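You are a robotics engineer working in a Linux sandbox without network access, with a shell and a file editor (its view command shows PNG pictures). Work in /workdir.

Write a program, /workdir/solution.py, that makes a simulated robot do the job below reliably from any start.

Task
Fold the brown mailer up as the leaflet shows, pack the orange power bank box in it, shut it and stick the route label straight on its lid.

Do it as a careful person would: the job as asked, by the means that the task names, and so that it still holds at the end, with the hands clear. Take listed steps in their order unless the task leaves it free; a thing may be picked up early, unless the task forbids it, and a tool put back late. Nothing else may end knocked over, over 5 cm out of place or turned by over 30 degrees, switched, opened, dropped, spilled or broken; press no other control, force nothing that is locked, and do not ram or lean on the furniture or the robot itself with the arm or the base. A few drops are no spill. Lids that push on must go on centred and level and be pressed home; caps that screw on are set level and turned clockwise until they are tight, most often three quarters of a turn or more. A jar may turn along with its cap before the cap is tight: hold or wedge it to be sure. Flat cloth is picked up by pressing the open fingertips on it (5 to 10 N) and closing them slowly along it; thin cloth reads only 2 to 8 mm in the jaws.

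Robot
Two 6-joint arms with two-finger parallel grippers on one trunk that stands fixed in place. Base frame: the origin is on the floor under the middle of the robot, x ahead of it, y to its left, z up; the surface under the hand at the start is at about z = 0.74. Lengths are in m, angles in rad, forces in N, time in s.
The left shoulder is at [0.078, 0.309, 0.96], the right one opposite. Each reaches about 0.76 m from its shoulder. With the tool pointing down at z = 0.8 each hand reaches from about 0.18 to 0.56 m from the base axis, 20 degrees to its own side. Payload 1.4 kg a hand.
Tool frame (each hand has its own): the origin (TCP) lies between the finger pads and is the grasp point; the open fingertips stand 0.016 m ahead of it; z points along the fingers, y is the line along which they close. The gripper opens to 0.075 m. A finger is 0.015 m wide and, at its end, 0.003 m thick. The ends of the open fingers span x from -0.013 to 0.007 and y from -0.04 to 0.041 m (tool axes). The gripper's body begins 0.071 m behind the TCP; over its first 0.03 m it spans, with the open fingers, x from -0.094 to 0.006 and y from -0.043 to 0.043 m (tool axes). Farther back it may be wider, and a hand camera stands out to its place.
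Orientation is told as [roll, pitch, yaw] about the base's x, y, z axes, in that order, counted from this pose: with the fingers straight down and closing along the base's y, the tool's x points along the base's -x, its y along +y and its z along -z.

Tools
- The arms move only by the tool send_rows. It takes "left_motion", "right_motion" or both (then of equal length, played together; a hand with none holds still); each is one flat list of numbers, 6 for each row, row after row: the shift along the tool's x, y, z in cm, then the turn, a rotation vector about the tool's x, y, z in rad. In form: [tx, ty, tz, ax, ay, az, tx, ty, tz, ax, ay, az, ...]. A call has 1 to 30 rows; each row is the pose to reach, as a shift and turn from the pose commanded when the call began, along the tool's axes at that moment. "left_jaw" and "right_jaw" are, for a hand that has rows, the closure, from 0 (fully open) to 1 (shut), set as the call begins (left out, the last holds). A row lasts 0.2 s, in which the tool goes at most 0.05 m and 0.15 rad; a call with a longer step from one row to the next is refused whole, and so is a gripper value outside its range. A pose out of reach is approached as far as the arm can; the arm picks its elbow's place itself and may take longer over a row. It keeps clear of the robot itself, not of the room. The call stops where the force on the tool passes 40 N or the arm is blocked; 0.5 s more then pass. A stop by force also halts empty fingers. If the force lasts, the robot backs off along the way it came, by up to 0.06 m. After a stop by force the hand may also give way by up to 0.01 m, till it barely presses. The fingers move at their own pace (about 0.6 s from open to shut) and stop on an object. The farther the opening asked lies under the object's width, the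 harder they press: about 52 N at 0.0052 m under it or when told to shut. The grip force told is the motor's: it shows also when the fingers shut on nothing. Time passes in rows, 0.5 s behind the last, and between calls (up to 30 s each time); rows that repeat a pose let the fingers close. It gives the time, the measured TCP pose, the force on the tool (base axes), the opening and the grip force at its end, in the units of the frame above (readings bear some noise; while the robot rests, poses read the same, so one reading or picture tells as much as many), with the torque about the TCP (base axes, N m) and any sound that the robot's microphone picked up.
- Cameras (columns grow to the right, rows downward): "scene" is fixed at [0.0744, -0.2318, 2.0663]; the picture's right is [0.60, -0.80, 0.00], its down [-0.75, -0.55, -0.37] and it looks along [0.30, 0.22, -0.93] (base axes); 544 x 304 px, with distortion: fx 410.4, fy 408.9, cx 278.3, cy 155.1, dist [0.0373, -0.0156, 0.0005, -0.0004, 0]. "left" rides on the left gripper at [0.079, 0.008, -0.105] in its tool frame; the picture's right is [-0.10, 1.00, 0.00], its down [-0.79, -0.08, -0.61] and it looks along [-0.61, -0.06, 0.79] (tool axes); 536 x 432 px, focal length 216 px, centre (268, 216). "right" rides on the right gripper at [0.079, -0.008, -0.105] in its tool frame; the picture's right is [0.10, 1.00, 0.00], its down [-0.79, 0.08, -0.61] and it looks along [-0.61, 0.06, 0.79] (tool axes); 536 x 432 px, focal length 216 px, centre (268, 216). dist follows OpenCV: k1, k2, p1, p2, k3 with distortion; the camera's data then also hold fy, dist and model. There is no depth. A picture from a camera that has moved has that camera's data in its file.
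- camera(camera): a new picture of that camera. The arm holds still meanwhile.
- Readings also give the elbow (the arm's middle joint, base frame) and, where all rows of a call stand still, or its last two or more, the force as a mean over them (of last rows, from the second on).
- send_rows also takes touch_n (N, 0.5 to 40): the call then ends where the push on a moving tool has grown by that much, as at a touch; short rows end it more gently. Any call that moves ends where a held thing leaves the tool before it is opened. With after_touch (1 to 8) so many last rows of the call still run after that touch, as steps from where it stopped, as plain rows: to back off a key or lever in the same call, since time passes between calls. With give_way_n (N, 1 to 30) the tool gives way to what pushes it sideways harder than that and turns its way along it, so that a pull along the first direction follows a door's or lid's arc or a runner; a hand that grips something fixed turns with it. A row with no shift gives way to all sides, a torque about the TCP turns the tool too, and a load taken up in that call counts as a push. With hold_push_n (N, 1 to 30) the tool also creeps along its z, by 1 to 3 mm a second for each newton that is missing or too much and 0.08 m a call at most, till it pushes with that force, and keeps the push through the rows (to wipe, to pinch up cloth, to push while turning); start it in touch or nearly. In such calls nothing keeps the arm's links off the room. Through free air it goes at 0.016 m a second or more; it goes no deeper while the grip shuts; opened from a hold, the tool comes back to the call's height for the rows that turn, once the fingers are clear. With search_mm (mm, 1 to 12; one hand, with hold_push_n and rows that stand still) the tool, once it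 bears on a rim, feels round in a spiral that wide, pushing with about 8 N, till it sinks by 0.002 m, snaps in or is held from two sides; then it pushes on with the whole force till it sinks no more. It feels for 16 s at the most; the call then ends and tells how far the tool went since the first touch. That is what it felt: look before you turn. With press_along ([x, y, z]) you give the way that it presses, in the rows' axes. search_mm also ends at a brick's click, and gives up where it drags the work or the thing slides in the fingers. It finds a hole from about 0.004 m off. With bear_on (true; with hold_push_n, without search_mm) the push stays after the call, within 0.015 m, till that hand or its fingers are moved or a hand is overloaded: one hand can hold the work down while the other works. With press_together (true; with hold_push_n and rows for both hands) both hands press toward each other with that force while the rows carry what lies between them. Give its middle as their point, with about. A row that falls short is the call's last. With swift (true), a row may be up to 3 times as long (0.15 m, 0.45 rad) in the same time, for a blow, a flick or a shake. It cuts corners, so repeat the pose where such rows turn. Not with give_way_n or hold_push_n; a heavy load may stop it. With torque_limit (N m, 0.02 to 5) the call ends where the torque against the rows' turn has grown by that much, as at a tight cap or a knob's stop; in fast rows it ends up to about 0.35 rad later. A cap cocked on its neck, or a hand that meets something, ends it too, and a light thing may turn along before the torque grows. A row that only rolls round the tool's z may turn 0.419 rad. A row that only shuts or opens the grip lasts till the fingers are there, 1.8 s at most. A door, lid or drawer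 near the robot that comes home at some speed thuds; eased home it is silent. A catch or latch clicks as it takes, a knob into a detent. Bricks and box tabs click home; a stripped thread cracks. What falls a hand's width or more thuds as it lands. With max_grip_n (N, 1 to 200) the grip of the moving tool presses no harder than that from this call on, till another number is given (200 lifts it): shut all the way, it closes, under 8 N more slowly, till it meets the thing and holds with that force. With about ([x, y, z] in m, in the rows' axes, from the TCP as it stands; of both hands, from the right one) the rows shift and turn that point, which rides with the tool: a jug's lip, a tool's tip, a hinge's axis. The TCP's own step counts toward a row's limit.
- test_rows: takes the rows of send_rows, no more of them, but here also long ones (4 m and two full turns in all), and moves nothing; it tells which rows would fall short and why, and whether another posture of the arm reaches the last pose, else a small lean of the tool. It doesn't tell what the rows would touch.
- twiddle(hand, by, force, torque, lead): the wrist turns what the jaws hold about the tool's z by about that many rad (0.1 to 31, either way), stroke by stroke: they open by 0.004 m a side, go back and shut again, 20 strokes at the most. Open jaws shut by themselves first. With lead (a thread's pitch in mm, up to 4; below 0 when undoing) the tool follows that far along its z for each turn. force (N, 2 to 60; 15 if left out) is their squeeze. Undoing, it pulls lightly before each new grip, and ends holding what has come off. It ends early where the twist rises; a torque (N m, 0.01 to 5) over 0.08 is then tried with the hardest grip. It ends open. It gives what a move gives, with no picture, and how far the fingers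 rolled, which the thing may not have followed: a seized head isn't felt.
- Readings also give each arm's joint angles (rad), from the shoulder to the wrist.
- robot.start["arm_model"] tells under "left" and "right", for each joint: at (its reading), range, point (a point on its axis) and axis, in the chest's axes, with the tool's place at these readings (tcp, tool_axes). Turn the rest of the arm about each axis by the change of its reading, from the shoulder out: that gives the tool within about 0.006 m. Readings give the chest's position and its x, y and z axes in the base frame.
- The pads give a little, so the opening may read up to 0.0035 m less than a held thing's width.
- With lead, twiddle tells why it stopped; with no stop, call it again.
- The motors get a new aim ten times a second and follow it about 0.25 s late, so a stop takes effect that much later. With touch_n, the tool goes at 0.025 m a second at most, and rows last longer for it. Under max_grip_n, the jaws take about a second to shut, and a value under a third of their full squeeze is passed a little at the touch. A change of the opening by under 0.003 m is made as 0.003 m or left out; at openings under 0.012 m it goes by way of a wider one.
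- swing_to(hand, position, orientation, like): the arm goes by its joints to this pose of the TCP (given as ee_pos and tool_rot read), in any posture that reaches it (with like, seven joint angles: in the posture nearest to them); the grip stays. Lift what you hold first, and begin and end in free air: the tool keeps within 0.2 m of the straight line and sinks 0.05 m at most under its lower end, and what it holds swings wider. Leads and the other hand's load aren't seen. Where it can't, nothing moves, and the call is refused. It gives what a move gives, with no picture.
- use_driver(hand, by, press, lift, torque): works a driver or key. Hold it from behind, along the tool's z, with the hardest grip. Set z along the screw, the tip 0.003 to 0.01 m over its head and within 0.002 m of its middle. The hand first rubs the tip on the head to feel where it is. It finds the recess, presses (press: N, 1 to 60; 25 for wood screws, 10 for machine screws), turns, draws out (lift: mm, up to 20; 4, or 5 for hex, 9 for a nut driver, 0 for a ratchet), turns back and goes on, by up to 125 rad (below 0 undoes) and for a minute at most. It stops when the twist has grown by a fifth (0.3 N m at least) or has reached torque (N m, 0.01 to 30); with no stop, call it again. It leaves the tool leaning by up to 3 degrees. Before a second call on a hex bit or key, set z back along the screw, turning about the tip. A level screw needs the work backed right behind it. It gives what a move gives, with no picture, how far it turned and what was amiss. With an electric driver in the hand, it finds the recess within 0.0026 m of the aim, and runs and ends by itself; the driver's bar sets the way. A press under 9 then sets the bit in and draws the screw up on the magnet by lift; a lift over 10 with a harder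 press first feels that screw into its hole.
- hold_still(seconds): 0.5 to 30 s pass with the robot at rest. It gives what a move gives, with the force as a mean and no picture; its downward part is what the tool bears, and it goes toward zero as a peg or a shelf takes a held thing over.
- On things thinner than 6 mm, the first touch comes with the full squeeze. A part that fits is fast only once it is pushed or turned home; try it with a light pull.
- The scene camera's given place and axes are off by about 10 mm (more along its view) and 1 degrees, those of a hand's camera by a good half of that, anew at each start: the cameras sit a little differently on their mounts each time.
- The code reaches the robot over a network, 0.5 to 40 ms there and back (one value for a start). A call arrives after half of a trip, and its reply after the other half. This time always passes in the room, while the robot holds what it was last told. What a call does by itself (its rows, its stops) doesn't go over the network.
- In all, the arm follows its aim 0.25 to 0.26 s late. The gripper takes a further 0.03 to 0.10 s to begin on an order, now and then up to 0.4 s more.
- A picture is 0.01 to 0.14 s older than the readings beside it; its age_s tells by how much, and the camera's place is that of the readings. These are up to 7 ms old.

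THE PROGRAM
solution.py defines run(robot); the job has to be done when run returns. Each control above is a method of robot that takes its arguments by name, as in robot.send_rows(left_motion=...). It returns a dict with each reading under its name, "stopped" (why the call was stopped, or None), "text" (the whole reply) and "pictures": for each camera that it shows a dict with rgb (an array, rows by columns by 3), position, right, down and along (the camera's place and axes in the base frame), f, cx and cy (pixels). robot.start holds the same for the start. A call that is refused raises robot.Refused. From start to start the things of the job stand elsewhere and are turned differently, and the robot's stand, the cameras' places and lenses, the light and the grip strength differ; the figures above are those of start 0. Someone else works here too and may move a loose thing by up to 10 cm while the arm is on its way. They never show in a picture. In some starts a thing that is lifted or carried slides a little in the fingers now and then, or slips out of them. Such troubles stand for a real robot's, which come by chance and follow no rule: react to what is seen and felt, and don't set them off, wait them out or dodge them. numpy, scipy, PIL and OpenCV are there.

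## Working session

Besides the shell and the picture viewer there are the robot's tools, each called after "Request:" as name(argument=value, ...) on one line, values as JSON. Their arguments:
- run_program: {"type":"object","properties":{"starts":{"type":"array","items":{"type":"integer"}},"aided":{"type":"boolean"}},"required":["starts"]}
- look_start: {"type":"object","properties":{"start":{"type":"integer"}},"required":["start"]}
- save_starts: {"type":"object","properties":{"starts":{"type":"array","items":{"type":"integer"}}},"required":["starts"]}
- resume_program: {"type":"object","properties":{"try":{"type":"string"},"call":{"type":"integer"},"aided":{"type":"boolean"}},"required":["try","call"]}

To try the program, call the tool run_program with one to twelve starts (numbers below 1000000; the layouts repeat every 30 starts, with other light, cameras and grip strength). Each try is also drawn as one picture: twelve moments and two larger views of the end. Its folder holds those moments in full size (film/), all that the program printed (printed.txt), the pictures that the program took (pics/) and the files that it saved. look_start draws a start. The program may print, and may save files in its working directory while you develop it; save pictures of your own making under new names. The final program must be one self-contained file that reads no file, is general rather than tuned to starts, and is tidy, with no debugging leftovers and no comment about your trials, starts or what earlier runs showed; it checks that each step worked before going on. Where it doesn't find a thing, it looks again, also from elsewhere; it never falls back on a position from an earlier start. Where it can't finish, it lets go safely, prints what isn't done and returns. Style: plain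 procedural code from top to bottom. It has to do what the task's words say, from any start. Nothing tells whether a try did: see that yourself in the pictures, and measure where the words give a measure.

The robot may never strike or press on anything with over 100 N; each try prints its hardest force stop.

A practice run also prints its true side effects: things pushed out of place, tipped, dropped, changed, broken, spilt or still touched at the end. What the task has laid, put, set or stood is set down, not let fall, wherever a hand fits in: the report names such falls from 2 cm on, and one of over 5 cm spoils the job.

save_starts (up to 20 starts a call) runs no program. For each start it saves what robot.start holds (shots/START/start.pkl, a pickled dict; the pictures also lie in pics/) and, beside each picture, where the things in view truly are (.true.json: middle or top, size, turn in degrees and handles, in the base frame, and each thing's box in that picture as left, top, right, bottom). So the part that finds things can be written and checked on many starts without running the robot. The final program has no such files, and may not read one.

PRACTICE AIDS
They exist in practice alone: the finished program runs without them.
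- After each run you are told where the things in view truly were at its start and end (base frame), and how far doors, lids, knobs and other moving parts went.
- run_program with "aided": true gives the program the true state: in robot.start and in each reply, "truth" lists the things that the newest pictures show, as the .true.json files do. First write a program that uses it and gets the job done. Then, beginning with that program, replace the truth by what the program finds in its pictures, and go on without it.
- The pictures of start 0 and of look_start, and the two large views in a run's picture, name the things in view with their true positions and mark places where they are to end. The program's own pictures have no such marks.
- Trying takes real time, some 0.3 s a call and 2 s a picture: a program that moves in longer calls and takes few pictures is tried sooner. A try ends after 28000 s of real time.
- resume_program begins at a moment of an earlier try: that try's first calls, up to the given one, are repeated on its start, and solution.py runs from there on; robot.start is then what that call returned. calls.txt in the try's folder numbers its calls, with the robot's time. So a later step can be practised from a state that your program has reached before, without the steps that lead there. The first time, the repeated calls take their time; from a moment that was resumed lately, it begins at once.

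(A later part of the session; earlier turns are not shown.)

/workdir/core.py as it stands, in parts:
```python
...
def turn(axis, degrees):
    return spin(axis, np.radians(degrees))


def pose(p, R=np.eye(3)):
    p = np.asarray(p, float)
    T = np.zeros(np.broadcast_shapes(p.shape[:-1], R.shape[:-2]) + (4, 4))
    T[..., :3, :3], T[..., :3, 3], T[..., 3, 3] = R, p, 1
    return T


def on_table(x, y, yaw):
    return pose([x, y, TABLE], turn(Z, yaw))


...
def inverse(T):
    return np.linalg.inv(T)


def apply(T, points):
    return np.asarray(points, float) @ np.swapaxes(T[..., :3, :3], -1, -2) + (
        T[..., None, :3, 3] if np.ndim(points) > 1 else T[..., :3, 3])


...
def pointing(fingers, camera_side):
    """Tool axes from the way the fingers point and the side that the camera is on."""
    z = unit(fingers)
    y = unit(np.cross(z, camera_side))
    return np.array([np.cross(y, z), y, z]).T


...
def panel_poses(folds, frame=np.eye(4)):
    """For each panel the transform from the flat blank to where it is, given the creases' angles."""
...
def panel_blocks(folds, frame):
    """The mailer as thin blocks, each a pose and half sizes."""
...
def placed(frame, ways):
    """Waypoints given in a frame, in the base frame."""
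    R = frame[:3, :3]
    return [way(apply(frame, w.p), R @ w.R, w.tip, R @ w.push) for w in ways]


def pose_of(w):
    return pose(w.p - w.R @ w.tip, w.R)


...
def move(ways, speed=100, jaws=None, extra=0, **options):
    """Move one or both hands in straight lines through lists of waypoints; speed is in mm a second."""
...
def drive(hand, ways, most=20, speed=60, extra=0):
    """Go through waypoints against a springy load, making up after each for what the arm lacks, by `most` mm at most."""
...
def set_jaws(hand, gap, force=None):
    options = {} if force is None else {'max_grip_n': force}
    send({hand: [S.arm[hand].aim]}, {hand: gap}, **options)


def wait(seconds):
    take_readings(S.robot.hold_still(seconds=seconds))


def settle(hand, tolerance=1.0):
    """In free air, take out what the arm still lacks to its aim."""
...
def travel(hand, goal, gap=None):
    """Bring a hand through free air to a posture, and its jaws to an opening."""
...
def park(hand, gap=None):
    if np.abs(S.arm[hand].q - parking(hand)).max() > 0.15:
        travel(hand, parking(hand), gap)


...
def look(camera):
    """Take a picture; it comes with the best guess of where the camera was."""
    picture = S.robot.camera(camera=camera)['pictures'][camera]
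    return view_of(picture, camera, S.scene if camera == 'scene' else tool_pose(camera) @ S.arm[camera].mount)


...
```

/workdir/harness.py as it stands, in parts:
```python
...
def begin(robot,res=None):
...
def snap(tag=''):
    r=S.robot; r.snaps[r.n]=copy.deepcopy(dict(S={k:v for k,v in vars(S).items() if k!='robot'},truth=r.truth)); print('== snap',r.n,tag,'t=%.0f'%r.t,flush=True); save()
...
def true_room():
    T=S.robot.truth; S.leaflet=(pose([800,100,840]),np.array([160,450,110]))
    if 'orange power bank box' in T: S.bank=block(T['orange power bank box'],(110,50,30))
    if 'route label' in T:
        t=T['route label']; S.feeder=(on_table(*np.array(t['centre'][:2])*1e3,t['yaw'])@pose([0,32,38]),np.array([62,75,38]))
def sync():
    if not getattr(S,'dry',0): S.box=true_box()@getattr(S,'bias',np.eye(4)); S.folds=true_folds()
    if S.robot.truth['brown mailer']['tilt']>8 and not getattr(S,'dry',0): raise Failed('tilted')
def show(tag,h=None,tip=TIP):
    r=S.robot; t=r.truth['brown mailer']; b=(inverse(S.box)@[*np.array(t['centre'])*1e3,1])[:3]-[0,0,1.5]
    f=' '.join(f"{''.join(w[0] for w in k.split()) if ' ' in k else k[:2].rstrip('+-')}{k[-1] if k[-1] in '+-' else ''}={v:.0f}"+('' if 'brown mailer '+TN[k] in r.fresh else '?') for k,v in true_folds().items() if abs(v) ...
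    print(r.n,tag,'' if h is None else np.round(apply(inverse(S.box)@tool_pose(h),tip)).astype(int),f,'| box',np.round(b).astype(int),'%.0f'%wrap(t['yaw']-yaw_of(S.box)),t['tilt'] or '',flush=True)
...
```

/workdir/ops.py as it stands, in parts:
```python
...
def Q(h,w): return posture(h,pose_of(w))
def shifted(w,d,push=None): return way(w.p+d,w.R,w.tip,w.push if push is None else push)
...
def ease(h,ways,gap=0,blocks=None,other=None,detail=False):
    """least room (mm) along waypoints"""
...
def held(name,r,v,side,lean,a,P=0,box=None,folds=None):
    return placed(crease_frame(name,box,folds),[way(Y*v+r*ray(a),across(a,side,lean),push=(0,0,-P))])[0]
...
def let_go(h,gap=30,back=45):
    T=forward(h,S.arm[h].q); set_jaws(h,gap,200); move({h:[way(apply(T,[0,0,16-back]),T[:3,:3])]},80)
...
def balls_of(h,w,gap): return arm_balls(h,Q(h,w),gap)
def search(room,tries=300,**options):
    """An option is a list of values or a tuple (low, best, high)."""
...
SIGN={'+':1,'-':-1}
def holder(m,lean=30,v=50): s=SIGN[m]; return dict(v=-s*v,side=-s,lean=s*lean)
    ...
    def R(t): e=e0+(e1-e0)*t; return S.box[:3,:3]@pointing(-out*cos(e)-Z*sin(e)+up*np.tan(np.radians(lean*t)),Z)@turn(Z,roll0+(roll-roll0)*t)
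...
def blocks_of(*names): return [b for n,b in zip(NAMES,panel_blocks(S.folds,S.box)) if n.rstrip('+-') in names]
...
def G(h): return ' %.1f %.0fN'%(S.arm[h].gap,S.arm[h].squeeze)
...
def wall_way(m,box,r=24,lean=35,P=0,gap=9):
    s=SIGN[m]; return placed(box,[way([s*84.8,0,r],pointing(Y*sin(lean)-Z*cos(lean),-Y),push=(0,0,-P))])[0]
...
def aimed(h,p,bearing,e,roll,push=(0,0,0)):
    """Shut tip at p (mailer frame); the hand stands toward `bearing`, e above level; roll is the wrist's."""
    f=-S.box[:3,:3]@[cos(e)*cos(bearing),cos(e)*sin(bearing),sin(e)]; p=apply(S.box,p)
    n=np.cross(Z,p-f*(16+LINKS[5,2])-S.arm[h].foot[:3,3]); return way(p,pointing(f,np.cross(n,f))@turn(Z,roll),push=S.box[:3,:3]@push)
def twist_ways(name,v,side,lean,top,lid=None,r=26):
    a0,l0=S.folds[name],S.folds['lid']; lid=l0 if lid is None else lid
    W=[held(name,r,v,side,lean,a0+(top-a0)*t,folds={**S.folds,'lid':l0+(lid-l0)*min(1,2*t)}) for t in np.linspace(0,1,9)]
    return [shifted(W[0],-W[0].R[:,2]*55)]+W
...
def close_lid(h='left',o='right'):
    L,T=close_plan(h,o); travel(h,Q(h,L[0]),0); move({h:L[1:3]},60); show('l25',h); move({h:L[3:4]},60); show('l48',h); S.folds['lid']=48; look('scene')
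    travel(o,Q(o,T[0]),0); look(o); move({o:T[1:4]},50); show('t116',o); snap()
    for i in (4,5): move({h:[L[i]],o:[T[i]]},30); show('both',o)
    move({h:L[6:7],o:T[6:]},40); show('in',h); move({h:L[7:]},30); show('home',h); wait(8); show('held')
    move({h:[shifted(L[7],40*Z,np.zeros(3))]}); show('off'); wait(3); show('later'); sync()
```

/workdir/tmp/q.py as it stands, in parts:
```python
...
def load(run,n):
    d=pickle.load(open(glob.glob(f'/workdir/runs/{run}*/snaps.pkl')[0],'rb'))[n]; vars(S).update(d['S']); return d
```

```bash
cd /workdir; ls runs/066_start22 runs/066_start22/pics runs/066_start22/film; cat runs/066_start22/printed.txt | tail -60; cat src/d_vision.py
```

```text
runs/066_start22:
calls.txt
film
film.png
log.txt
pics
pics.pkl
printed.txt
snaps.pkl
solution.py
texts.txt

runs/066_start22/film:
00_414s.png
01_440s.png
02_463s.png
03_488s.png
04_514s.png
05_527s.png
06_527s.png
07_559s.png
08_579s.png
09_613s.png
10_627s.png
11_643s.png

runs/066_start22/pics:
317_scene.json
317_scene.png
318_left.json
318_left.png
338_right.json
338_right.png
339_left.json
339_left.png
340_scene.json
340_scene.png
348_right.json
348_right.png
362_right.json
362_right.png
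374_scene.json
374_scene.png
376_right.json
376_right.png
378_right.json
378_right.png
   chose {'e': 73, 'lean': 0, 'side': -1} 25
    252 heard: click
253 top [-85 -13  64] fr=90 ba=89 li=-25? be+=-42 fe-=90 be-=89 ou-=90 to-=80 in-=99 | box [0 0 0] 0 
254 off  fr=90 ba=89 li=-25 be+=-42? fe-=90 be-=89 ou-=90 to-=80 in-=99 | box [0 0 0] 0 
261 wall 8.8 33N [-86  -3  20] fr=90 ba=89 li=-25? be+=-42 fe-=90 be-=90 ou-=90 to-=80 in-=100 | box [-1  0  0] 0 
265 carried [-89 -10  21] fr=90 ba=89 li=-25 be+=-42 fe-=90 be-=90 ou-=90 to-=80 in-=100 | box [-3 -6  2] 1 1
   chose {'e0': 52, 'e1': 55, 'lean': -1, 'roll': -33, 'roll0': -32} 31
274 over [ 58 -34  17] fr=90 ba=89 li=-25? fe+=152 be+=-42 fe-=90 be-=90? ou-=90 to-=80 in-=100 | box [-1 -1  0] -1 
276 off  fr=90 ba=89 li=-25? fe+=87 be+=-42 fe-=90 be-=90? ou-=90 to-=80 in-=100 | box [-1 -1  0] -1 
   chose {'e0': 52, 'e1': 55, 'lean': 39, 'roll': -104, 'roll0': -19} 21
283 over [58 37 25] fr=90 ba=89 li=-25 fe+=87 be+=163 fe-=90 be-=90? ou-=90 to-=80 in-=100 | box [-1  0  0] 0 
285 off  fr=90 ba=89 li=-25? fe+=82 be+=96 fe-=90 be-=90? ou-=90 to-=80 in-=100 | box [-1  0  0] -1 
== snap 285  t=579
293 lifted  fr=90 ba=89 li=-25 fe+=82 be+=96? fe-=90 be-=90? ou-=90 to-=80 in-=100 | box [-3 -1 14] 0 8
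295 down [191   3   2] fr=90 ba=89 li=-25? fe+=82 be+=96 ou+=9 to+=5 in+=4 fe-=90 be-=90? ou-=90 to-=80 in-=100 | box [ 1 -4  0] -1 
297 up [125  -6  85] fr=90 ba=89? li=-25? fe+=87 be+=96 ou+=65 to+=6 in+=5 fe-=90 be-=90 ou-=90 to-=80 in-=100 | box [-1  0  0] 0 
298 open [107  -5  58] fr=90 ba=89? li=-25? fe+=89 be+=96 ou+=87 to+=4 in+=3 fe-=90 be-=90 ou-=90 to-=80 in-=100 | box [-1  0  0] 0 
299 r1 [70  4 65] fr=90 ba=89? li=-25? fe+=92 be+=96 ou+=90 to+=68 in+=10 fe-=90 be-=90 ou-=90 to-=80 in-=100 | box [-4  0  0] 0 
300 r2 [66  5 46] fr=90 ba=89 li=-25? fe+=92 be+=95 ou+=90 to+=99 in+=21 fe-=90 be-=90 ou-=90 to-=80 in-=100 | box [-4  0  0] 0 
301 r3 [73 -1 25] fr=90 ba=89 li=-25? fe+=91 be+=93 ou+=90 to+=99 in+=58 fe-=90 be-=90 ou-=90 to-=80 in-=100 | box [-4  0  0] 0 
303 r4 26.5 1N [73  0 20] fr=90 ba=89 li=-25? fe+=90 be+=92 ou+=90 to+=99 in+=60 fe-=90 be-=90 ou-=90 to-=80 in-=100 | box [-4  0  0] 0 
305 sq 8.8 18N [82  0 18] fr=90 ba=89 li=-25? fe+=90 be+=90 ou+=90 to+=71 in+=109 fe-=90 be-=90 ou-=90 to-=80 in-=100 | box [-4  1  0] 0 
    306 heard: click
306 down 9.2 20N [84  3 21] fr=90 ba=89 li=-25? fe+=90 be+=90 ou+=90 to+=81 in+=100 fe-=90 be-=90 ou-=90 to-=80 in-=100 | box [-4  1  0] 0 
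309 off  fr=90 ba=89 li=-25? fe+=89 be+=89 ou+=90 to+=81 in+=98 fe-=90 be-=90 ou-=90 to-=80 in-=100 | box [-4  1  0] 0 
   chose {'e': 75, 'lean': 0, 'side': 1} 26
316 top [86 -9 66] fr=90 ba=89 li=-25? fe+=89 be+=89 ou+=90 to+=81 in+=98 fe-=90 be-=90? ou-=90 to-=80 in-=100 | box [0 0 0] 0 
317 off  fr=90 ba=89 li=-25? fe+=89 be+=90 ou+=90 to+=81 in+=98 fe-=90 be-=90? ou-=90 to-=80 in-=100 | box [0 0 0] 0 
== snap 320  t=627
   chose {'roll': 149, 'a': 0, 'b': 0} 26
   chose {'roll': 167, 'a': 0, 'b': 0} 26
== snap 326  t=644
# ---------------------------------------------------------------- seeing the mailer

def list_edges():
    """Points along the panels' edges on the flat blank, their outward normals and their panels."""
    points, normals, owners = [], [], []
    for index, name in enumerate(NAMES):
        outline = np.array(PANELS[name][3], float)
        for a, b in zip(outline, np.roll(outline, -1, 0)):
            length = np.linalg.norm(b - a)
            if length > 7.5:
                for t in np.linspace(3 / length, 1 - 3 / length, int(length / 4)):
                    points.append([*(a + (b - a) * t), CARD / 2])
                    normals.append([(b - a)[1] / length, (a - b)[0] / length, 0])
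                    owners.append(index)
    return np.array(points), np.array(normals), np.array(owners)


def draw_blank():
    """A map of the flat blank, a pixel a millimetre, that tells the panel at each place."""
    plan = np.full((560, 560), -1, np.int16)
    for index, name in enumerate(NAMES):
        cv2.fillPoly(plan, [np.round((np.array(PANELS[name][3]) + 279.5) * 16).astype(np.int32)], index, shift=4)
    return plan


def list_carriers():
    """carriers[i, j] tells whether the crease of panel j moves panel i."""
    carriers = np.eye(len(NAMES), dtype=bool)
    for i, name in enumerate(NAMES[1:], 1):
        carriers[i] |= carriers[NAMES.index(PANELS[name][0])]
    return carriers


EDGE_POINTS, EDGE_NORMALS, EDGE_OWNERS = list_edges()
PLAN = draw_blank()
CARRIERS = list_carriers()


def lens_pose(picture):
    u, _, vt = np.linalg.svd(np.array([picture['right'], picture['down'], picture['along']]).T)
    return pose(np.array(picture['position']) * 1e3, u @ vt)


def view_of(picture, camera, T):
    return SimpleNamespace(camera=camera, T=T, rgb=np.asarray(picture['rgb'], np.float32),
                           focal=np.array([picture['f'], picture.get('fy', picture['f'])]),
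                           centre=np.array([picture['cx'], picture['cy']]) - 0.5,
                           dist=np.array(picture.get('dist', [0.0] * 5)))


def look(camera):
    """Take a picture; it comes with the best guess of where the camera was."""
    picture = S.robot.camera(camera=camera)['pictures'][camera]
    return view_of(picture, camera, S.scene if camera == 'scene' else tool_pose(camera) @ S.arm[camera].mount)


def project(view, points):
    """Pixels and depths of points."""
    local = (points - view.T[:3, 3]) @ view.T[:3, :3]
    depth = np.maximum(local[..., 2], 1)
    x, y = np.clip(local[..., 0] / depth, -3, 3), np.clip(local[..., 1] / depth, -3, 3)
    k1, k2, p1, p2, k3 = view.dist
    r = np.minimum(x * x + y * y, 1)
    grow = 1 + r * (k1 + r * (k2 + r * k3))
    bent = [x * grow + 2 * p1 * x * y + p2 * (r + 2 * x * x), y * grow + p1 * (r + 2 * y * y) + 2 * p2 * x * y]
    return np.stack(bent, -1) * view.focal + view.centre, local[..., 2]


def sample(image, pixels):
    """Values at pixels, in between them too; 0 outside the picture."""
    where = [pixels[..., 1], pixels[..., 0]]
    if image.ndim == 2:
        return map_coordinates(image, where, order=1)
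    return np.stack([map_coordinates(image[..., k], where, order=1) for k in range(image.shape[2])], -1)


def is_card(rgb):
    r, g, b = np.moveaxis(rgb + 1, -1, 0)
    return (r > 1.08 * g) & (r < 1.62 * g) & (g > 1.33 * b) & (r > 58)


def is_table(rgb):
    r, g, b = np.moveaxis(rgb + 1, -1, 0)
    return (g > 1.35 * r) & (b > 1.2 * r) & (b < 1.45 * g) & (g > 22)


def first_hits(poses, eye, points):
    """Along rays from the eye through points: the first panel met (or -1), and how far away it is."""
    rays = unit(points - eye)
    local = inverse(poses)
    origins = local[:, :3, :3] @ eye + local[:, :3, 3]
    directions = rays @ np.swapaxes(local[:, :3, :3], 1, 2)
    reach = (CARD / 2 - origins[:, 2:]) / (directions[..., 2] + 1e-9)
    places = np.clip(origins[:, None, :2] + directions[..., :2] * reach[..., None] + 280, 0, 559).astype(int)
    reach[(PLAN[places[..., 1], places[..., 0]] != np.arange(len(poses))[:, None]) | (reach < 0)] = np.inf
    return np.where(np.isfinite(reach.min(0)), reach.argmin(0), -1), reach.min(0)


def visible_edges(view, box, folds):
    """The edge points that a view shows: place, panel, pixel, outward direction in the picture, and what is behind."""
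    poses = np.array(list(panel_poses(folds, box).values()))
    eye, R = view.T[:3, 3], poses[EDGE_OWNERS, :3, :3]
    points = np.einsum('nij,nj->ni', R, EDGE_POINTS) + poses[EDGE_OWNERS, :3, 3]
    normals, faces = np.einsum('nij,nj->ni', R, EDGE_NORMALS), R[:, :, 2]
    facing = ((eye - points) * faces).sum(1)
    points = points - faces * (np.sign(facing * ((eye - points) * normals).sum(1)) * CARD / 2)[:, None]
    across = unit(np.cross(np.cross(normals, faces), points - eye))
    across *= np.sign((across * normals).sum(1))[:, None]
    pixels, depth = project(view, points)
    distance = np.linalg.norm(points - eye, axis=1)
    _, nearest = first_hits(poses, eye, points)
    behind, beyond = first_hits(poses, eye, points + across * np.maximum(4, 3 * depth / view.focal[0])[:, None])
    along = unit(project(view, points + np.cross(normals, faces))[0] - pixels + 1e-9)
    outward = along[:, ::-1] * [1, -1]
    outward *= np.sign((outward * (project(view, points + across)[0] - pixels)).sum(1))[:, None]
    size = np.array(view.rgb.shape[1::-1])
    keep = (depth > 30) & (nearest > distance - 8) & (pixels > 2).all(1) & (pixels < size - 3).all(1)
    keep &= (behind < 0) | (beyond > distance + 10)
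    return SimpleNamespace(points=points[keep], owners=EDGE_OWNERS[keep], pixels=pixels[keep],
                           outward=outward[keep], clear=behind[keep] < 0)


def measure_edges(view, edges, reach):
    """How far outward of each edge point, in pixels, the picture goes from card to table; and where it does."""
    offsets = np.arange(-reach - 3, reach + 3.01, 0.5)
    colours = sample(view.rgb, edges.pixels[:, None] + edges.outward[:, None] * offsets[:, None])
    warmth = colours[..., 0] - 0.8 * colours[..., 1]
    step = warmth[:, 4:-8] - warmth[:, 8:-4]
    fitting = is_card(colours[:, :-12]) & is_table(colours[:, 12:]) & edges.clear[:, None]
    k = (step * fitting / (1 + (offsets[6:-6] / reach) ** 2))[:, 1:-1].argmax(1) + 1
    n = np.arange(len(k))
    a, b, c = step[n, k - 1], step[n, k], step[n, k + 1]
    return offsets[k + 6] + 0.25 * np.clip((a - c) / np.minimum(a - 2 * b + c, -1e-6), -2, 2), fitting[n, k] & (b > 8)


def edge_rates(view, edges, box, folds):
    """How the edges move outward in the picture with the camera's twist, the mailer's twist and its creases."""
    here = edges.points
    gradient = np.stack([((project(view, here + 0.1 * axis)[0] - edges.pixels) * edges.outward).sum(1) / 0.1
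                         for axis in (X, Y, Z)], -1)
    camera = -np.c_[gradient, np.cross(here - view.T[:3, 3], gradient)]
    whole = np.c_[gradient, np.cross(here - box[:3, 3], gradient)]
    creases = [np.cross(here - apply(T, CREASE[name]), gradient) @ T[:3, :3] @ np.cross(OUTWARD[name], Z)
               for name, T in panel_poses(folds, box).items()]
    return camera, np.c_[whole, (np.radians(creases).T * CARRIERS[edges.owners])[:, 1:]]


def spreads(mm, degrees):
    return np.maximum(np.r_[np.broadcast_to(mm, 3), np.radians(np.broadcast_to(degrees, 3))], 1e-5)


def fit_mailer(views, box, folds, box_spread, fold_spread, camera_spread, reaches=(12, 8, 6, 4, 3, 3)):
    """Fit the mailer's pose, its creases and the cameras' poses to the edges in some views.

    The spreads say how far each may be from what is given. The views' poses are changed in place.
    """
    spread = np.r_[box_spread, [fold_spread.get(name, 0.3) for name in NAMES[1:]], np.tile(camera_spread, len(views))]
    shared, guesses, x = 5 + len(NAMES), [view.T for view in views], np.zeros(len(spread))
    fit = SimpleNamespace(box=box, folds=dict(folds))
    for reach in reaches:
        rates, misses, owners, expected = [], [], [], []
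        for i, view in enumerate(views):
            edges = visible_edges(view, fit.box, fit.folds)
            miss, found = measure_edges(view, edges, reach)
            rate = np.zeros((len(miss), len(x)))
            rate[:, shared + 6 * i:shared + 6 * i + 6], rate[:, :shared] = edge_rates(view, edges, fit.box, fit.folds)
            rates.append(rate[found])
            misses.append(miss[found])
            owners.append(edges.owners[found])
        J, miss, step = np.vstack(rates), np.concatenate(misses), np.zeros(len(x))
        for scale in (reach / 2, reach / 3, reach / 5, reach / 6):
            weight = 0.5 / (1 + ((miss - J @ step) / scale) ** 2) / max(1, reach / 4) ** 2
            information = (J.T * weight) @ J + np.diag(spread ** -2.0)
            step = np.linalg.solve(information, J.T @ (weight * miss) - x / spread ** 2)
        x += step
        fit.box = nudged(box, x[:6])
        fit.folds = {name: folds[name] + change for name, change in zip(NAMES[1:], x[6:])}
        for i, view in enumerate(views):
            view.T = nudged(guesses[i], x[shared + 6 * i:shared + 6 * i + 6])
    good = np.abs(miss - J @ step) < 0.8
    fit.count, fit.share = good.sum(), good.sum() / max(len(good), 1)
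    fit.counts = dict(zip(NAMES, np.bincount(np.concatenate(owners)[good], minlength=len(NAMES))))
    fit.covariance = np.linalg.inv(information)
    return fit


def search_mailer(view, box, folds, shifts, yaws):
    """Of all these shifts over the table and turns of the mailer, the one that best matches its outline."""
    blur = max(1.0, 0.4 * np.diff(shifts[:2])[0] * view.focal[0] / np.linalg.norm(view.T[:3, 3] - box[:3, 3]))
    card, table = (cv2.GaussianBlur(mask.astype(np.float32), (0, 0), blur) for mask in (is_card(view.rgb), is_table(view.rgb)))
    grid = np.stack(np.meshgrid(shifts, shifts, [0]), -1).reshape(-1, 1, 3)
    best = (-1, box)
    for yaw in yaws:
        turned = nudged(box, np.r_[0, 0, 0, Z * np.radians(yaw)])
        edges = visible_edges(view, turned, folds)
        pick = np.flatnonzero(edges.clear)[::3]
        pixels, margin = project(view, edges.points[pick] + grid)[0], edges.outward[pick] * (1 + 1.5 * blur)
        score = (sample(card, pixels - margin) * (sample(table, pixels + margin) + 0.3 - 0.3 * sample(card, pixels + margin))).sum(1)
        if score.max() > best[0]:
            best = (score.max(), nudged(turned, np.r_[grid[score.argmax(), 0], 0, 0, 0]))
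    return best[1], best[0]
```

View /workdir/start0/pics/000_scene.png

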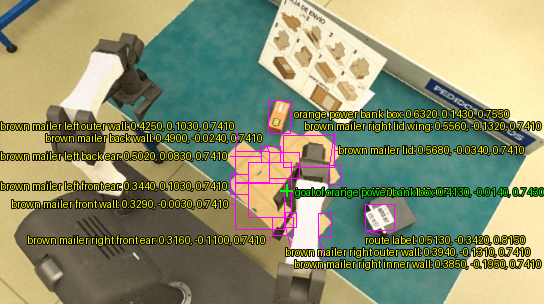

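```bash
cd /workdir; cat sheet.py; python - <<'E'
import cv2,numpy as np
a=[cv2.imread(f'runs/066_start22/pics/{n}.png') for n in ('374_scene','362_right','376_right','378_right')]
a[0]=cv2.resize(a[0][60:276,130:398],(536,432),interpolation=cv2.INTER_CUBIC)
cv2.imwrite('tmp/a.png',np.vstack([np.hstack(a[:2]),np.hstack(a[2:])]))
E
python - <<'E'
import pickle
import sys; sys.path.insert(0,'/workdir')
d=pickle.load(open('/workdir/runs/066_start22/snaps.pkl','rb'))[326]
for k,v in d['truth'].items():
    if 'mailer ' not in k or k.endswith('lid') or 'wing' in k or 'tuck' in k: print(k,v)
E
```

```text
import sys,glob
from PIL import Image, ImageDraw
def sheet(fs,out='tmp/a.png',cols=3,scale=1.0,crop=None):
    ims=[]
    for f in fs:
        a=Image.open(f).convert('RGB')
        if ('left' in f or 'right' in f) and a.size==(536,432): a=a.rotate(180)
        if crop: a=a.crop(crop)
        if scale!=1: a=a.resize((int(a.width*scale),int(a.height*scale)),Image.LANCZOS)
        ImageDraw.Draw(a).text((3,3),f.split('/')[-1],fill=(255,0,0)); ims.append(a)
    w=max(a.width for a in ims); h=max(a.height for a in ims)
    cols=min(cols,len(ims))
    W=Image.new('RGB',(w*cols,h*((len(ims)+cols-1)//cols)))
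    for i,a in enumerate(ims): W.paste(a,((i%cols)*w,(i//cols)*h))
    W.save(out)
if __name__=='__main__':
    import argparse
    p=argparse.ArgumentParser(); p.add_argument('fs',nargs='+'); p.add_argument('-c',type=int,default=3); p.add_argument('-s',type=float,default=1); p.add_argument('-o',default='tmp/a.png'); p.add_argument('-k',type=int,nargs=4)
    a=p.parse_args(); sheet(a.fs,a.o,a.c,a.s,a.k)
brown mailer {'name': 'brown mailer', 'centre': [0.392, 0.107, 0.741], 'size': [0.176, 0.103, 0.003], 'yaw': -98.0, 'tilt': 0, 'foot_top_z': [0.74, 0.743]}
orange power bank box {'name': 'orange power bank box', 'centre': [0.369, 0.584, 0.755], 'size': [0.11, 0.05, 0.03], 'yaw': 16.0, 'tilt': 0, 'foot_top_z': [0.74, 0.77]}
route label {'name': 'route label', 'centre': [0.483, -0.341, 0.815], 'size': [0.06, 0.074, 0.0], 'yaw': -88.0, 'tilt': 0, 'foot_top_z': [0.815, 0.816]}
brown mailer left lid wing {'name': 'brown mailer left lid wing', 'centre': [0.479, 0.194, 0.845], 'handles': [[0.487, 0.214, 0.854]], 'moves': 'turns', 'axis': [0.43, -0.06, 0.9], 'pivot': [0.475, 0.173, 0.844], 'now': -1.4, 'shut_open': [90.0, 0.0]}
brown mailer lid {'name': 'brown mailer lid', 'centre': [0.465, 0.097, 0.846], 'moves': 'turns', 'axis': [-0.14, -0.99, 0.0], 'pivot': [0.444, 0.1, 0.8], 'now': -24.7, 'shut_open': [90.0, 0.0]}
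brown mailer tuck flap {'name': 'brown mailer tuck flap', 'centre': [0.498, 0.092, 0.914], 'handles': [[0.506, 0.091, 0.93]], 'moves': 'turns', 'axis': [-0.14, -0.99, 0.0], 'pivot': [0.486, 0.094, 0.89], 'now': -0.9, 'shut_open': [90.0, 0.0]}
label feeder {'name': 'label feeder', 'centre': [0.529, -0.34, 0.777], 'size': [0.12, 0.118, 0.075], 'yaw': -88.0, 'tilt': 0, 'foot_top_z': [0.74, 0.815]}
brown mailer right lid wing {'name': 'brown mailer right lid wing', 'centre': [0.452, -0.001, 0.846], 'handles': [[0.453, -0.022, 0.855]], 'moves': 'turns', 'axis': [-0.43, 0.06, -0.9], 'pivot': [0.454, 0.02, 0.844], 'now': 0.0, 'shut_open': [90.0, 0.0]}
```

View /workdir/tmp/a.png

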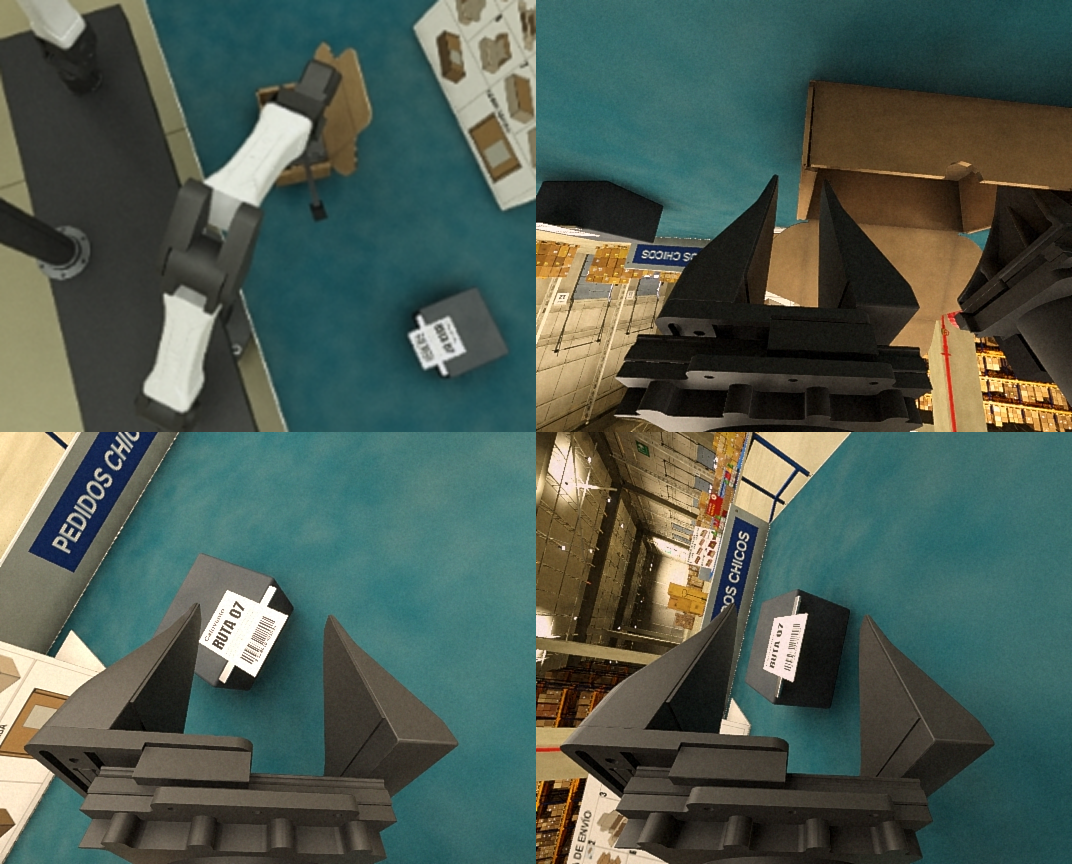

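```bash
cd /workdir; cat tmp/q.py; cat > tmp/e2.py <<'E'
from q import *
load('066_start22',326); S.feeder=None; S.bank=None
np.set_printoptions(precision=0)
for x,y,yaw in ((400,95,-95),(400,0,-90),(440,0,-90),(440,100,-95),(470,0,-90)):
  S.box=on_table(x,y,yaw); print('==',x,y,yaw)
  for m,n in ('+-','-+'):
    s=SIGN[m]; S.folds.update({'wing-':0,'wing+':0,'tuck':0,'lid':-20})
    for h in HANDS:
      o=OTHER[h]; best=[]
      if (h=='left')!=(m=='-'): continue
      for lean in (35,45,55,65,75,85):
        for lid in (-15,0,15):
          P=twist_ways('wing'+m,0,-s,-s*lean,155,lid)
          others=[b for nn,b in zip(NAMES,panel_blocks(S.folds,S.box)) if nn.rstrip('+-') not in ('wing','lid','tuck')]
          e=ease(h,P,5,others)
          if e>-50:
            H=[(ease(h,P,5,None,balls_of(o,w,9),detail=True)[-1],t) for t,w in [('w%d'%l,wall_way(n,S.box,lean=l)) for l in (20,35,50)]+[('f%d'%l,held('front',36,**holder(m,l),a=90)) for l in (30,45,60)] if ease(o,[w],9)>0]
            best.append((round(e),lean,lid,[(int(a),b) for a,b in sorted(H)[::-1][:3]]))
      print(m,h,*sorted(best)[::-1][:5],sep='\n   ')
E
cd tmp; time python e2.py
```

```text
import sys; sys.path.insert(0,'/workdir')
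from ops import *
def load(run,n):
    d=pickle.load(open(glob.glob(f'/workdir/runs/{run}*/snaps.pkl')[0],'rb'))[n]; vars(S).update(d['S']); return d
== 400 95 -95
+
   right
-
   left
== 400 0 -90
+
   right
-
   left
   (-30, 45, 0, [(-24, 'f60'), (-33, 'w50'), (-35, 'f45')])
   (-35, 45, 15, [(-28, 'f60'), (-38, 'w50'), (-49, 'f45')])
== 440 0 -90
+
   right
-
   left
== 440 100 -95
+
   right
-
   left
== 470 0 -90
+
   right
-
   left
real	0m1.534s
user	0m1.554s
sys	0m0.084s
```

```bash
cd /workdir/tmp; cat > e3.py <<'E'
from q import *
load('066_start22',326); S.feeder=None; S.bank=None
np.set_printoptions(precision=2)
S.box=on_table(400,0,-90); S.folds.update({'wing-':0,'wing+':0,'tuck':0,'lid':-20})
for side,lean in ((1,45),(1,75),(-1,45)):
    P=twist_ways('wing-',0,side,lean,155,0)
    print(side,lean)
    for w in P[1::2]: print(np.round(w.p),np.round(w.R[:,2],2),np.round(w.R[:,0],2),Q('left',w))
E
python e3.py
```

```text
1 45
[474. 103. 857.] [-0.25 -0.71 -0.66] [-0.25  0.71 -0.66] [ 0.2   1.    0.93  1.39  0.73 -1.3 ]
[448.  97. 863.] [ 0.3  -0.55 -0.78] [-0.57  0.55 -0.61] [ 0.33  0.37  1.91  0.33  1.13 -0.38]
[428.  82. 861.] [ 0.68 -0.15 -0.72] [-0.7   0.15 -0.7 ] [0.61 0.22 2.2  0.01 1.83 0.29]
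[430.  65. 861.] [ 0.62  0.31 -0.72] [-0.65 -0.31 -0.7 ] [0.76 0.48 1.76 0.6  2.28 1.1 ]
[442.  53. 861.] [ 0.29  0.64 -0.71] [-0.31 -0.64 -0.7 ] [0.77 1.04 0.81 1.63 2.28 2.01]
1 75
[474. 103. 857.] [-0.34 -0.26 -0.9 ] [-0.09  0.97 -0.24] [ 0.37   nan   nan   nan  1.19 -1.2 ]
[448.  97. 863.] [-0.02 -0.2  -0.98] [-0.64  0.75 -0.14] [ 0.43  0.79  1.14  1.16  1.37 -0.44]
[428.  82. 861.] [ 0.24 -0.06 -0.97] [-0.95  0.21 -0.24] [0.52 0.57 1.51 0.84 1.63 0.3 ]
[430.  65. 861.] [ 0.22  0.11 -0.97] [-0.87 -0.43 -0.25] [0.56 0.65 1.37 1.   1.78 1.  ]
[442.  53. 861.] [ 0.09  0.23 -0.97] [-0.41 -0.88 -0.25] [0.57 0.8  1.13 1.28 1.81 1.71]
-1 45
[474. 103. 857.] [-0.25 -0.71 -0.66] [ 0.25 -0.71  0.66] [0.07 0.97 1.23 1.25 0.76 1.66]
[448.  97. 863.] [ 0.3  -0.55 -0.78] [ 0.57 -0.55  0.61] [0.23 0.3  2.27 0.09 1.08 2.66]
[428.  82. 861.] [ 0.68 -0.15 -0.72] [ 0.7  -0.15  0.7 ] [ 0.7   0.22  2.52 -0.3   1.89 -2.78]
[430.  65. 861.] [ 0.62  0.31 -0.72] [0.65 0.31 0.7 ] [ 0.92  0.57  1.89  0.52  2.31 -1.83]
[442.  53. 861.] [ 0.29  0.64 -0.71] [0.31 0.64 0.7 ] [ 0.89  1.32  0.5   1.74  2.24 -0.98]
```

```bash
cd /workdir
cat >> ops.py <<'E'

def tuck_grip(v,side,lean,tau,lid,P=0,r=28):
    w=held('tuck',r,v,side,lean,tau,folds={**S.folds,'lid':lid}); return shifted(w,0,-P*S.box[:3,:3]@[0,-sin(lid)*.6,cos(lid)])
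def tuck_hold_ways(v,side,lean,slant,lid,top=112):
    t0,l0=S.folds['tuck'],S.folds['lid']; w=tuck_grip(v,side,lean,t0+1.35*slant,l0-.35*slant)
    return [shifted(w,-w.R[:,2]*50),w]+[tuck_grip(v,side,lean,(t0+1.35*slant)*(1-t)+top*t,(l0-.35*slant)*(1-t)+lid*t,min(8,24*t)) for t in np.linspace(0,1,6)[1:]]
def wing_ways(m,b0,e0,r0,b1,e1,r1,h,top=155,H=52):
    s=SIGN[m]; T=inverse(S.box)@panel_poses(S.folds,S.box)['lid']@pose([s*76.8,110.5+H,1.5]); a0=S.folds['wing'+m]; d=lambda a:T[:3,:3]@[s*cos(a),0,sin(a)]; o=T[:3,3]
    def W(p,t,F=np.zeros(3)): return aimed(h,p,90-s*(90+b0+(b1-b0)*t),e0+(e1-e0)*t,r0+(r1-r0)*t,F)
    return [W(o+r*d(a0)+b*d(a0-90),0) for r,b in ((85,22),(40,16))]+[W(o+37*d(a)+6*d(a-90),np.clip((a-30)/110,0,1),d(a+90)*a/60) for a in np.r_[(a0+40)/2,np.linspace(40,top,6)]]
E
cd tmp; cat > e2.py <<'E'
from q import *
load('066_start22',326); S.feeder=None; S.bank=None
np.set_printoptions(precision=0)
for x,y,yaw in ((400,95,-95),(400,0,-90),(440,60,-90),(440,100,-95),(470,60,-90),(400,60,-70)):
  S.box=on_table(x,y,yaw); print('==',x,y,yaw)
  for m,h,o in (('+','right','left'),('-','left','right')):
    s=SIGN[m]; S.folds.update({'wing-':0,'wing+':0,'tuck':0,'lid':-20})
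    k=search(lambda **k:ease(o,tuck_hold_ways(**k),10,blocks_of('front','outer')),500,v=(-35,0,35),side=[1,-1],lean=(-60,0,60),slant=(0,10,40),lid=(-45,-28,-15))
    P=tuck_hold_ways(**k); print('     ',ease(o,P,10,blocks_of('front','outer'),detail=True)); S.folds.update(tuck=112,lid=k['lid'])
    kk=search(lambda **k:ease(h,wing_ways(m,h=h,**k),0,blocks_of('lid','tuck','outer','top','front'),balls_of(o,P[-1],3)),500,b0=(-25,0,25),e0=(10,30,60),r0=(-110,0,110),b1=(0,20,50),e1=(0,25,50),r1=(-110,0,110))
    print('     ',ease(h,wing_ways(m,h=h,**kk),0,blocks_of('lid','tuck','outer','top','front'),balls_of(o,P[-1],3),detail=True))
E
time python e2.py
```

```text
== 400 95 -95
   chose {'v': 0, 'side': 1, 'lean': 0, 'slant': 37, 'lid': -28} 25
      [ 25.  40. 114. 124.  67.]
   chose {'b0': 0, 'e0': 27, 'r0': 96, 'b1': 11, 'e1': 0, 'r1': 44} 14
      [ 27. 120.  50.  47.  17.  17.]
   chose {'v': 0, 'side': -1, 'lean': 60, 'slant': 16, 'lid': -28} 26
      [ 26.  55. 107.  96.  62.]
   chose {'b0': 25, 'e0': 27, 'r0': -2, 'b1': 36, 'e1': 6, 'r1': -73} 25
      [ 28. 125.  81.  31.  25.  40.]
== 400 0 -90
   chose {'v': 1, 'side': 1, 'lean': -60, 'slant': 12, 'lid': -35} 25
      [ 25.  83. 119.  85.  66.]
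   chose {'b0': 14, 'e0': 33, 'r0': -16, 'b1': 36, 'e1': 9, 'r1': 78} 26
      [ 36. 107.  88.  31.  26.  45.]
   chose {'v': -2, 'side': -1, 'lean': 32, 'slant': 34, 'lid': -29} 27
      [ 27.  34. 115. 120.  70.]
   chose {'b0': 15, 'e0': 29, 'r0': 1, 'b1': 14, 'e1': 7, 'r1': 90} 25
      [ 26. 103.  76.  34.  25.  29.]
== 440 60 -90
   chose {'v': -1, 'side': -1, 'lean': -50, 'slant': 22, 'lid': -28} 25
      [ 25. 133. 102.  26.  59.]
   chose {'b0': 18, 'e0': 31, 'r0': -2, 'b1': 21, 'e1': 6, 'r1': -74} 26
      [ 38. 106.  79.  27.  26.  43.]
   chose {'v': -1, 'side': -1, 'lean': 60, 'slant': 31, 'lid': -28} 26
      [ 26.  97. 107.  65.  62.]
   chose {'b0': 23, 'e0': 31, 'r0': 18, 'b1': 36, 'e1': 7, 'r1': -76} 25
      [ 37. 133.  85.  25.  25.  40.]
== 440 100 -95
   chose {'v': -1, 'side': 1, 'lean': -7, 'slant': 40, 'lid': -28} 26
      [ 26.  63. 115.  85.  69.]
   chose {'b0': 2, 'e0': 26, 'r0': -48, 'b1': 20, 'e1': 0, 'r1': 54} 17
      [ 34. 121.  59.  37.  20.  20.]
   chose {'v': -2, 'side': -1, 'lean': 60, 'slant': 30, 'lid': -28} 25
      [ 25.  90. 107.  71.  62.]
   chose {'b0': 25, 'e0': 30, 'r0': 76, 'b1': 20, 'e1': 3, 'r1': 79} 25
      [ 25. 127.  71.  30.  26.  43.]
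== 470 60 -90
   chose {'v': 0, 'side': -1, 'lean': -34, 'slant': 34, 'lid': -28} 26
      [ 26. 125. 107.  29.  61.]
   chose {'b0': 17, 'e0': 31, 'r0': -43, 'b1': 37, 'e1': 5, 'r1': 76} 26
      [ 41. 125.  80.  28.  26.  42.]
   chose {'v': -3, 'side': -1, 'lean': 60, 'slant': 40, 'lid': -28} 25
      [ 25. 116. 106.  44.  62.]
   chose {'b0': 17, 'e0': 29, 'r0': 110, 'b1': 36, 'e1': 8, 'r1': -80} 25
      [ 32. 142.  80.  31.  25.  41.]
== 400 60 -70
   chose {'v': 1, 'side': 1, 'lean': -34, 'slant': 12, 'lid': -32} 25
      [ 25.  45. 124. 109.  73.]
   chose {'b0': 24, 'e0': 31, 'r0': -96, 'b1': 19, 'e1': 2, 'r1': -83} 27
      [ 35. 120.  70.  28.  29.  27.]
   chose {'v': 1, 'side': -1, 'lean': 59, 'slant': 40, 'lid': -28} 18
      [ 19. 105. 107.  65.  60.]
   chose {'b0': 6, 'e0': 33, 'r0': 14, 'b1': 26, 'e1': 14, 'r1': -79} 19
      [ 27.  80. 104. 125.  20.  37.]
real	0m59.845s
user	0m58.469s
sys	0m1.460s
```

```bash
cd /workdir; cat >> ops.py <<'E'
def fold_wing(h,m):
    o=OTHER[h]; s=SIGN[m]; dry=getattr(S,'dry',0); park(h)
    k=search(lambda **k:min(ease(o,tuck_hold_ways(**k),10,blocks_of('front','outer')),ease(o,tuck_hold_ways(**k)[:2],50,blocks_of('wing'))),500,v=(-35,0,35),side=[1,-1],lean=(-60,0,60),slant=(0,5,35),lid=(-40,-25,-15))
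    P=tuck_hold_ways(**k); travel(o,Q(o,P[0]),55); settle(o); move({o:P[1:2]},60); show('at',o); set_jaws(o,0,25); wait(.5); show('seized'+G(o),o)
    move({o:P[2:]},70); show('tuck',o); sync()
    if dry: S.folds.update(tuck=112,lid=k['lid'])
    look('scene'); kk=search(lambda **k:ease(h,wing_ways(m,h=h,**k),0,blocks_of('lid','tuck','outer','top','front'),balls_of(o,P[-1],3)),500,b0=(-25,-5,8),e0=(10,30,60),r0=(-110,0,110),b1=(0,20,50),e1=(0,20,50),r1=(-110,0,110))
    W=wing_ways(m,h=h,**kk); travel(h,Q(h,W[0]),0); look(h); move({h:W[1:5]},70); show('half',h); drive(h,W[5:]+W[-1:],10); show('over',h); look(o); wait(6); show('held')
    e=shifted(W[5],0,np.zeros(3)); move({h:[W[7],W[6],e,shifted(e,S.box[:3,0]*s*45)]},70); show('off'); look(h)
    g=lambda t,P:tuck_grip(k['v'],k['side'],k['lean'],t,k['lid'],P); move({o:[g(90,4),g(66,0)]},70); let_go(o,24,50); show('let go'); sync()
    if dry: S.folds.update({'tuck':66,'wing'+m:90})
def bank_grip(T,side,lean,x,up=0): return placed(T,[way([x,0,-3+up],pointing(-Z*cos(lean)+X*sin(lean),side*X))])[0]
def pack_bank(h):
    T=S.bank[0]; S.bank=None; goal=lambda flip:S.box@pose([0,0,18],turn(Z,flip)); B=panel_blocks(S.folds,S.box)
    k=search(lambda flip,**k:min(ease(h,[bank_grip(T,up=u,**k) for u in (0,60)],75),ease(h,[bank_grip(goal(flip),up=u,**k) for u in (0,40,80)],52,B)+12),side=[1,-1],flip=[0,180],lean=(-35,0,35),x=(-12,0,12))
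    goal=goal(k.pop('flip')); W=lambda B,u:bank_grip(B,up=u,**k)
    travel(h,Q(h,W(T,55)),75); settle(h); move({h:[W(T,0)]},60); set_jaws(h,0,15); wait(.5); print('bank gap',S.arm[h].gap,S.arm[h].squeeze)
    move({h:[W(T,60)]},80); S.arm[h].load=np.c_[apply(inverse(pose_of(W(T,0)))@T,[[x,0,0] for x in (-35,0,35)]),[28]*3]
    travel(h,Q(h,W(goal,80))); S.arm[h].load=np.zeros((0,4)); settle(h); look(h); move({h:[W(goal,6)]},60); move({h:[W(goal,-3)]},25); show('in',h); set_jaws(h,60,200); move({h:[W(goal,80)]},80); show('off')
    print(S.robot.truth['orange power bank box']); sync()
E
cat > solution.py <<'E'
import sys; sys.path.insert(0,'/workdir')
from ops import *
@guarded
def run(robot):
    begin(robot,('066_start22',326)); dry=getattr(S,'dry',0); sync(); true_room()
    fold_wing('right','+'); snap(); fold_wing('left','-'); snap(); park('right'); look('scene')
    pack_bank('left'); snap(); look('scene')
    close_lid(); park('left'); park('right'); look('scene'); snap()
    print(S.robot.truth.keys())
E
V=1 python dry.py 22 066 326 2>&1 | grep '!!\|FAIL\|dry\|chose\|Error'
```

```text
   chose {'v': 0, 'side': -1, 'lean': -38, 'slant': 29, 'lid': -32} 25
   chose {'b0': -5, 'e0': 30, 'r0': 7, 'b1': 30, 'e1': 7, 'r1': -57} 26
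   chose {'v': -3, 'side': -1, 'lean': 16, 'slant': 5, 'lid': -28} 25
   chose {'b0': 8, 'e0': 32, 'r0': -84, 'b1': 13, 'e1': 17, 'r1': -110} 22
   chose {'side': -1, 'flip': 0, 'lean': -10, 'x': -1} 14
   chose {'b0': 183, 'e0': 53, 'r0': 20, 'b1': 161, 'e1': 55, 'r1': 9} 12
   chose {'b': -41, 'e': 40, 'r': -5} 16
dry end t=144
```

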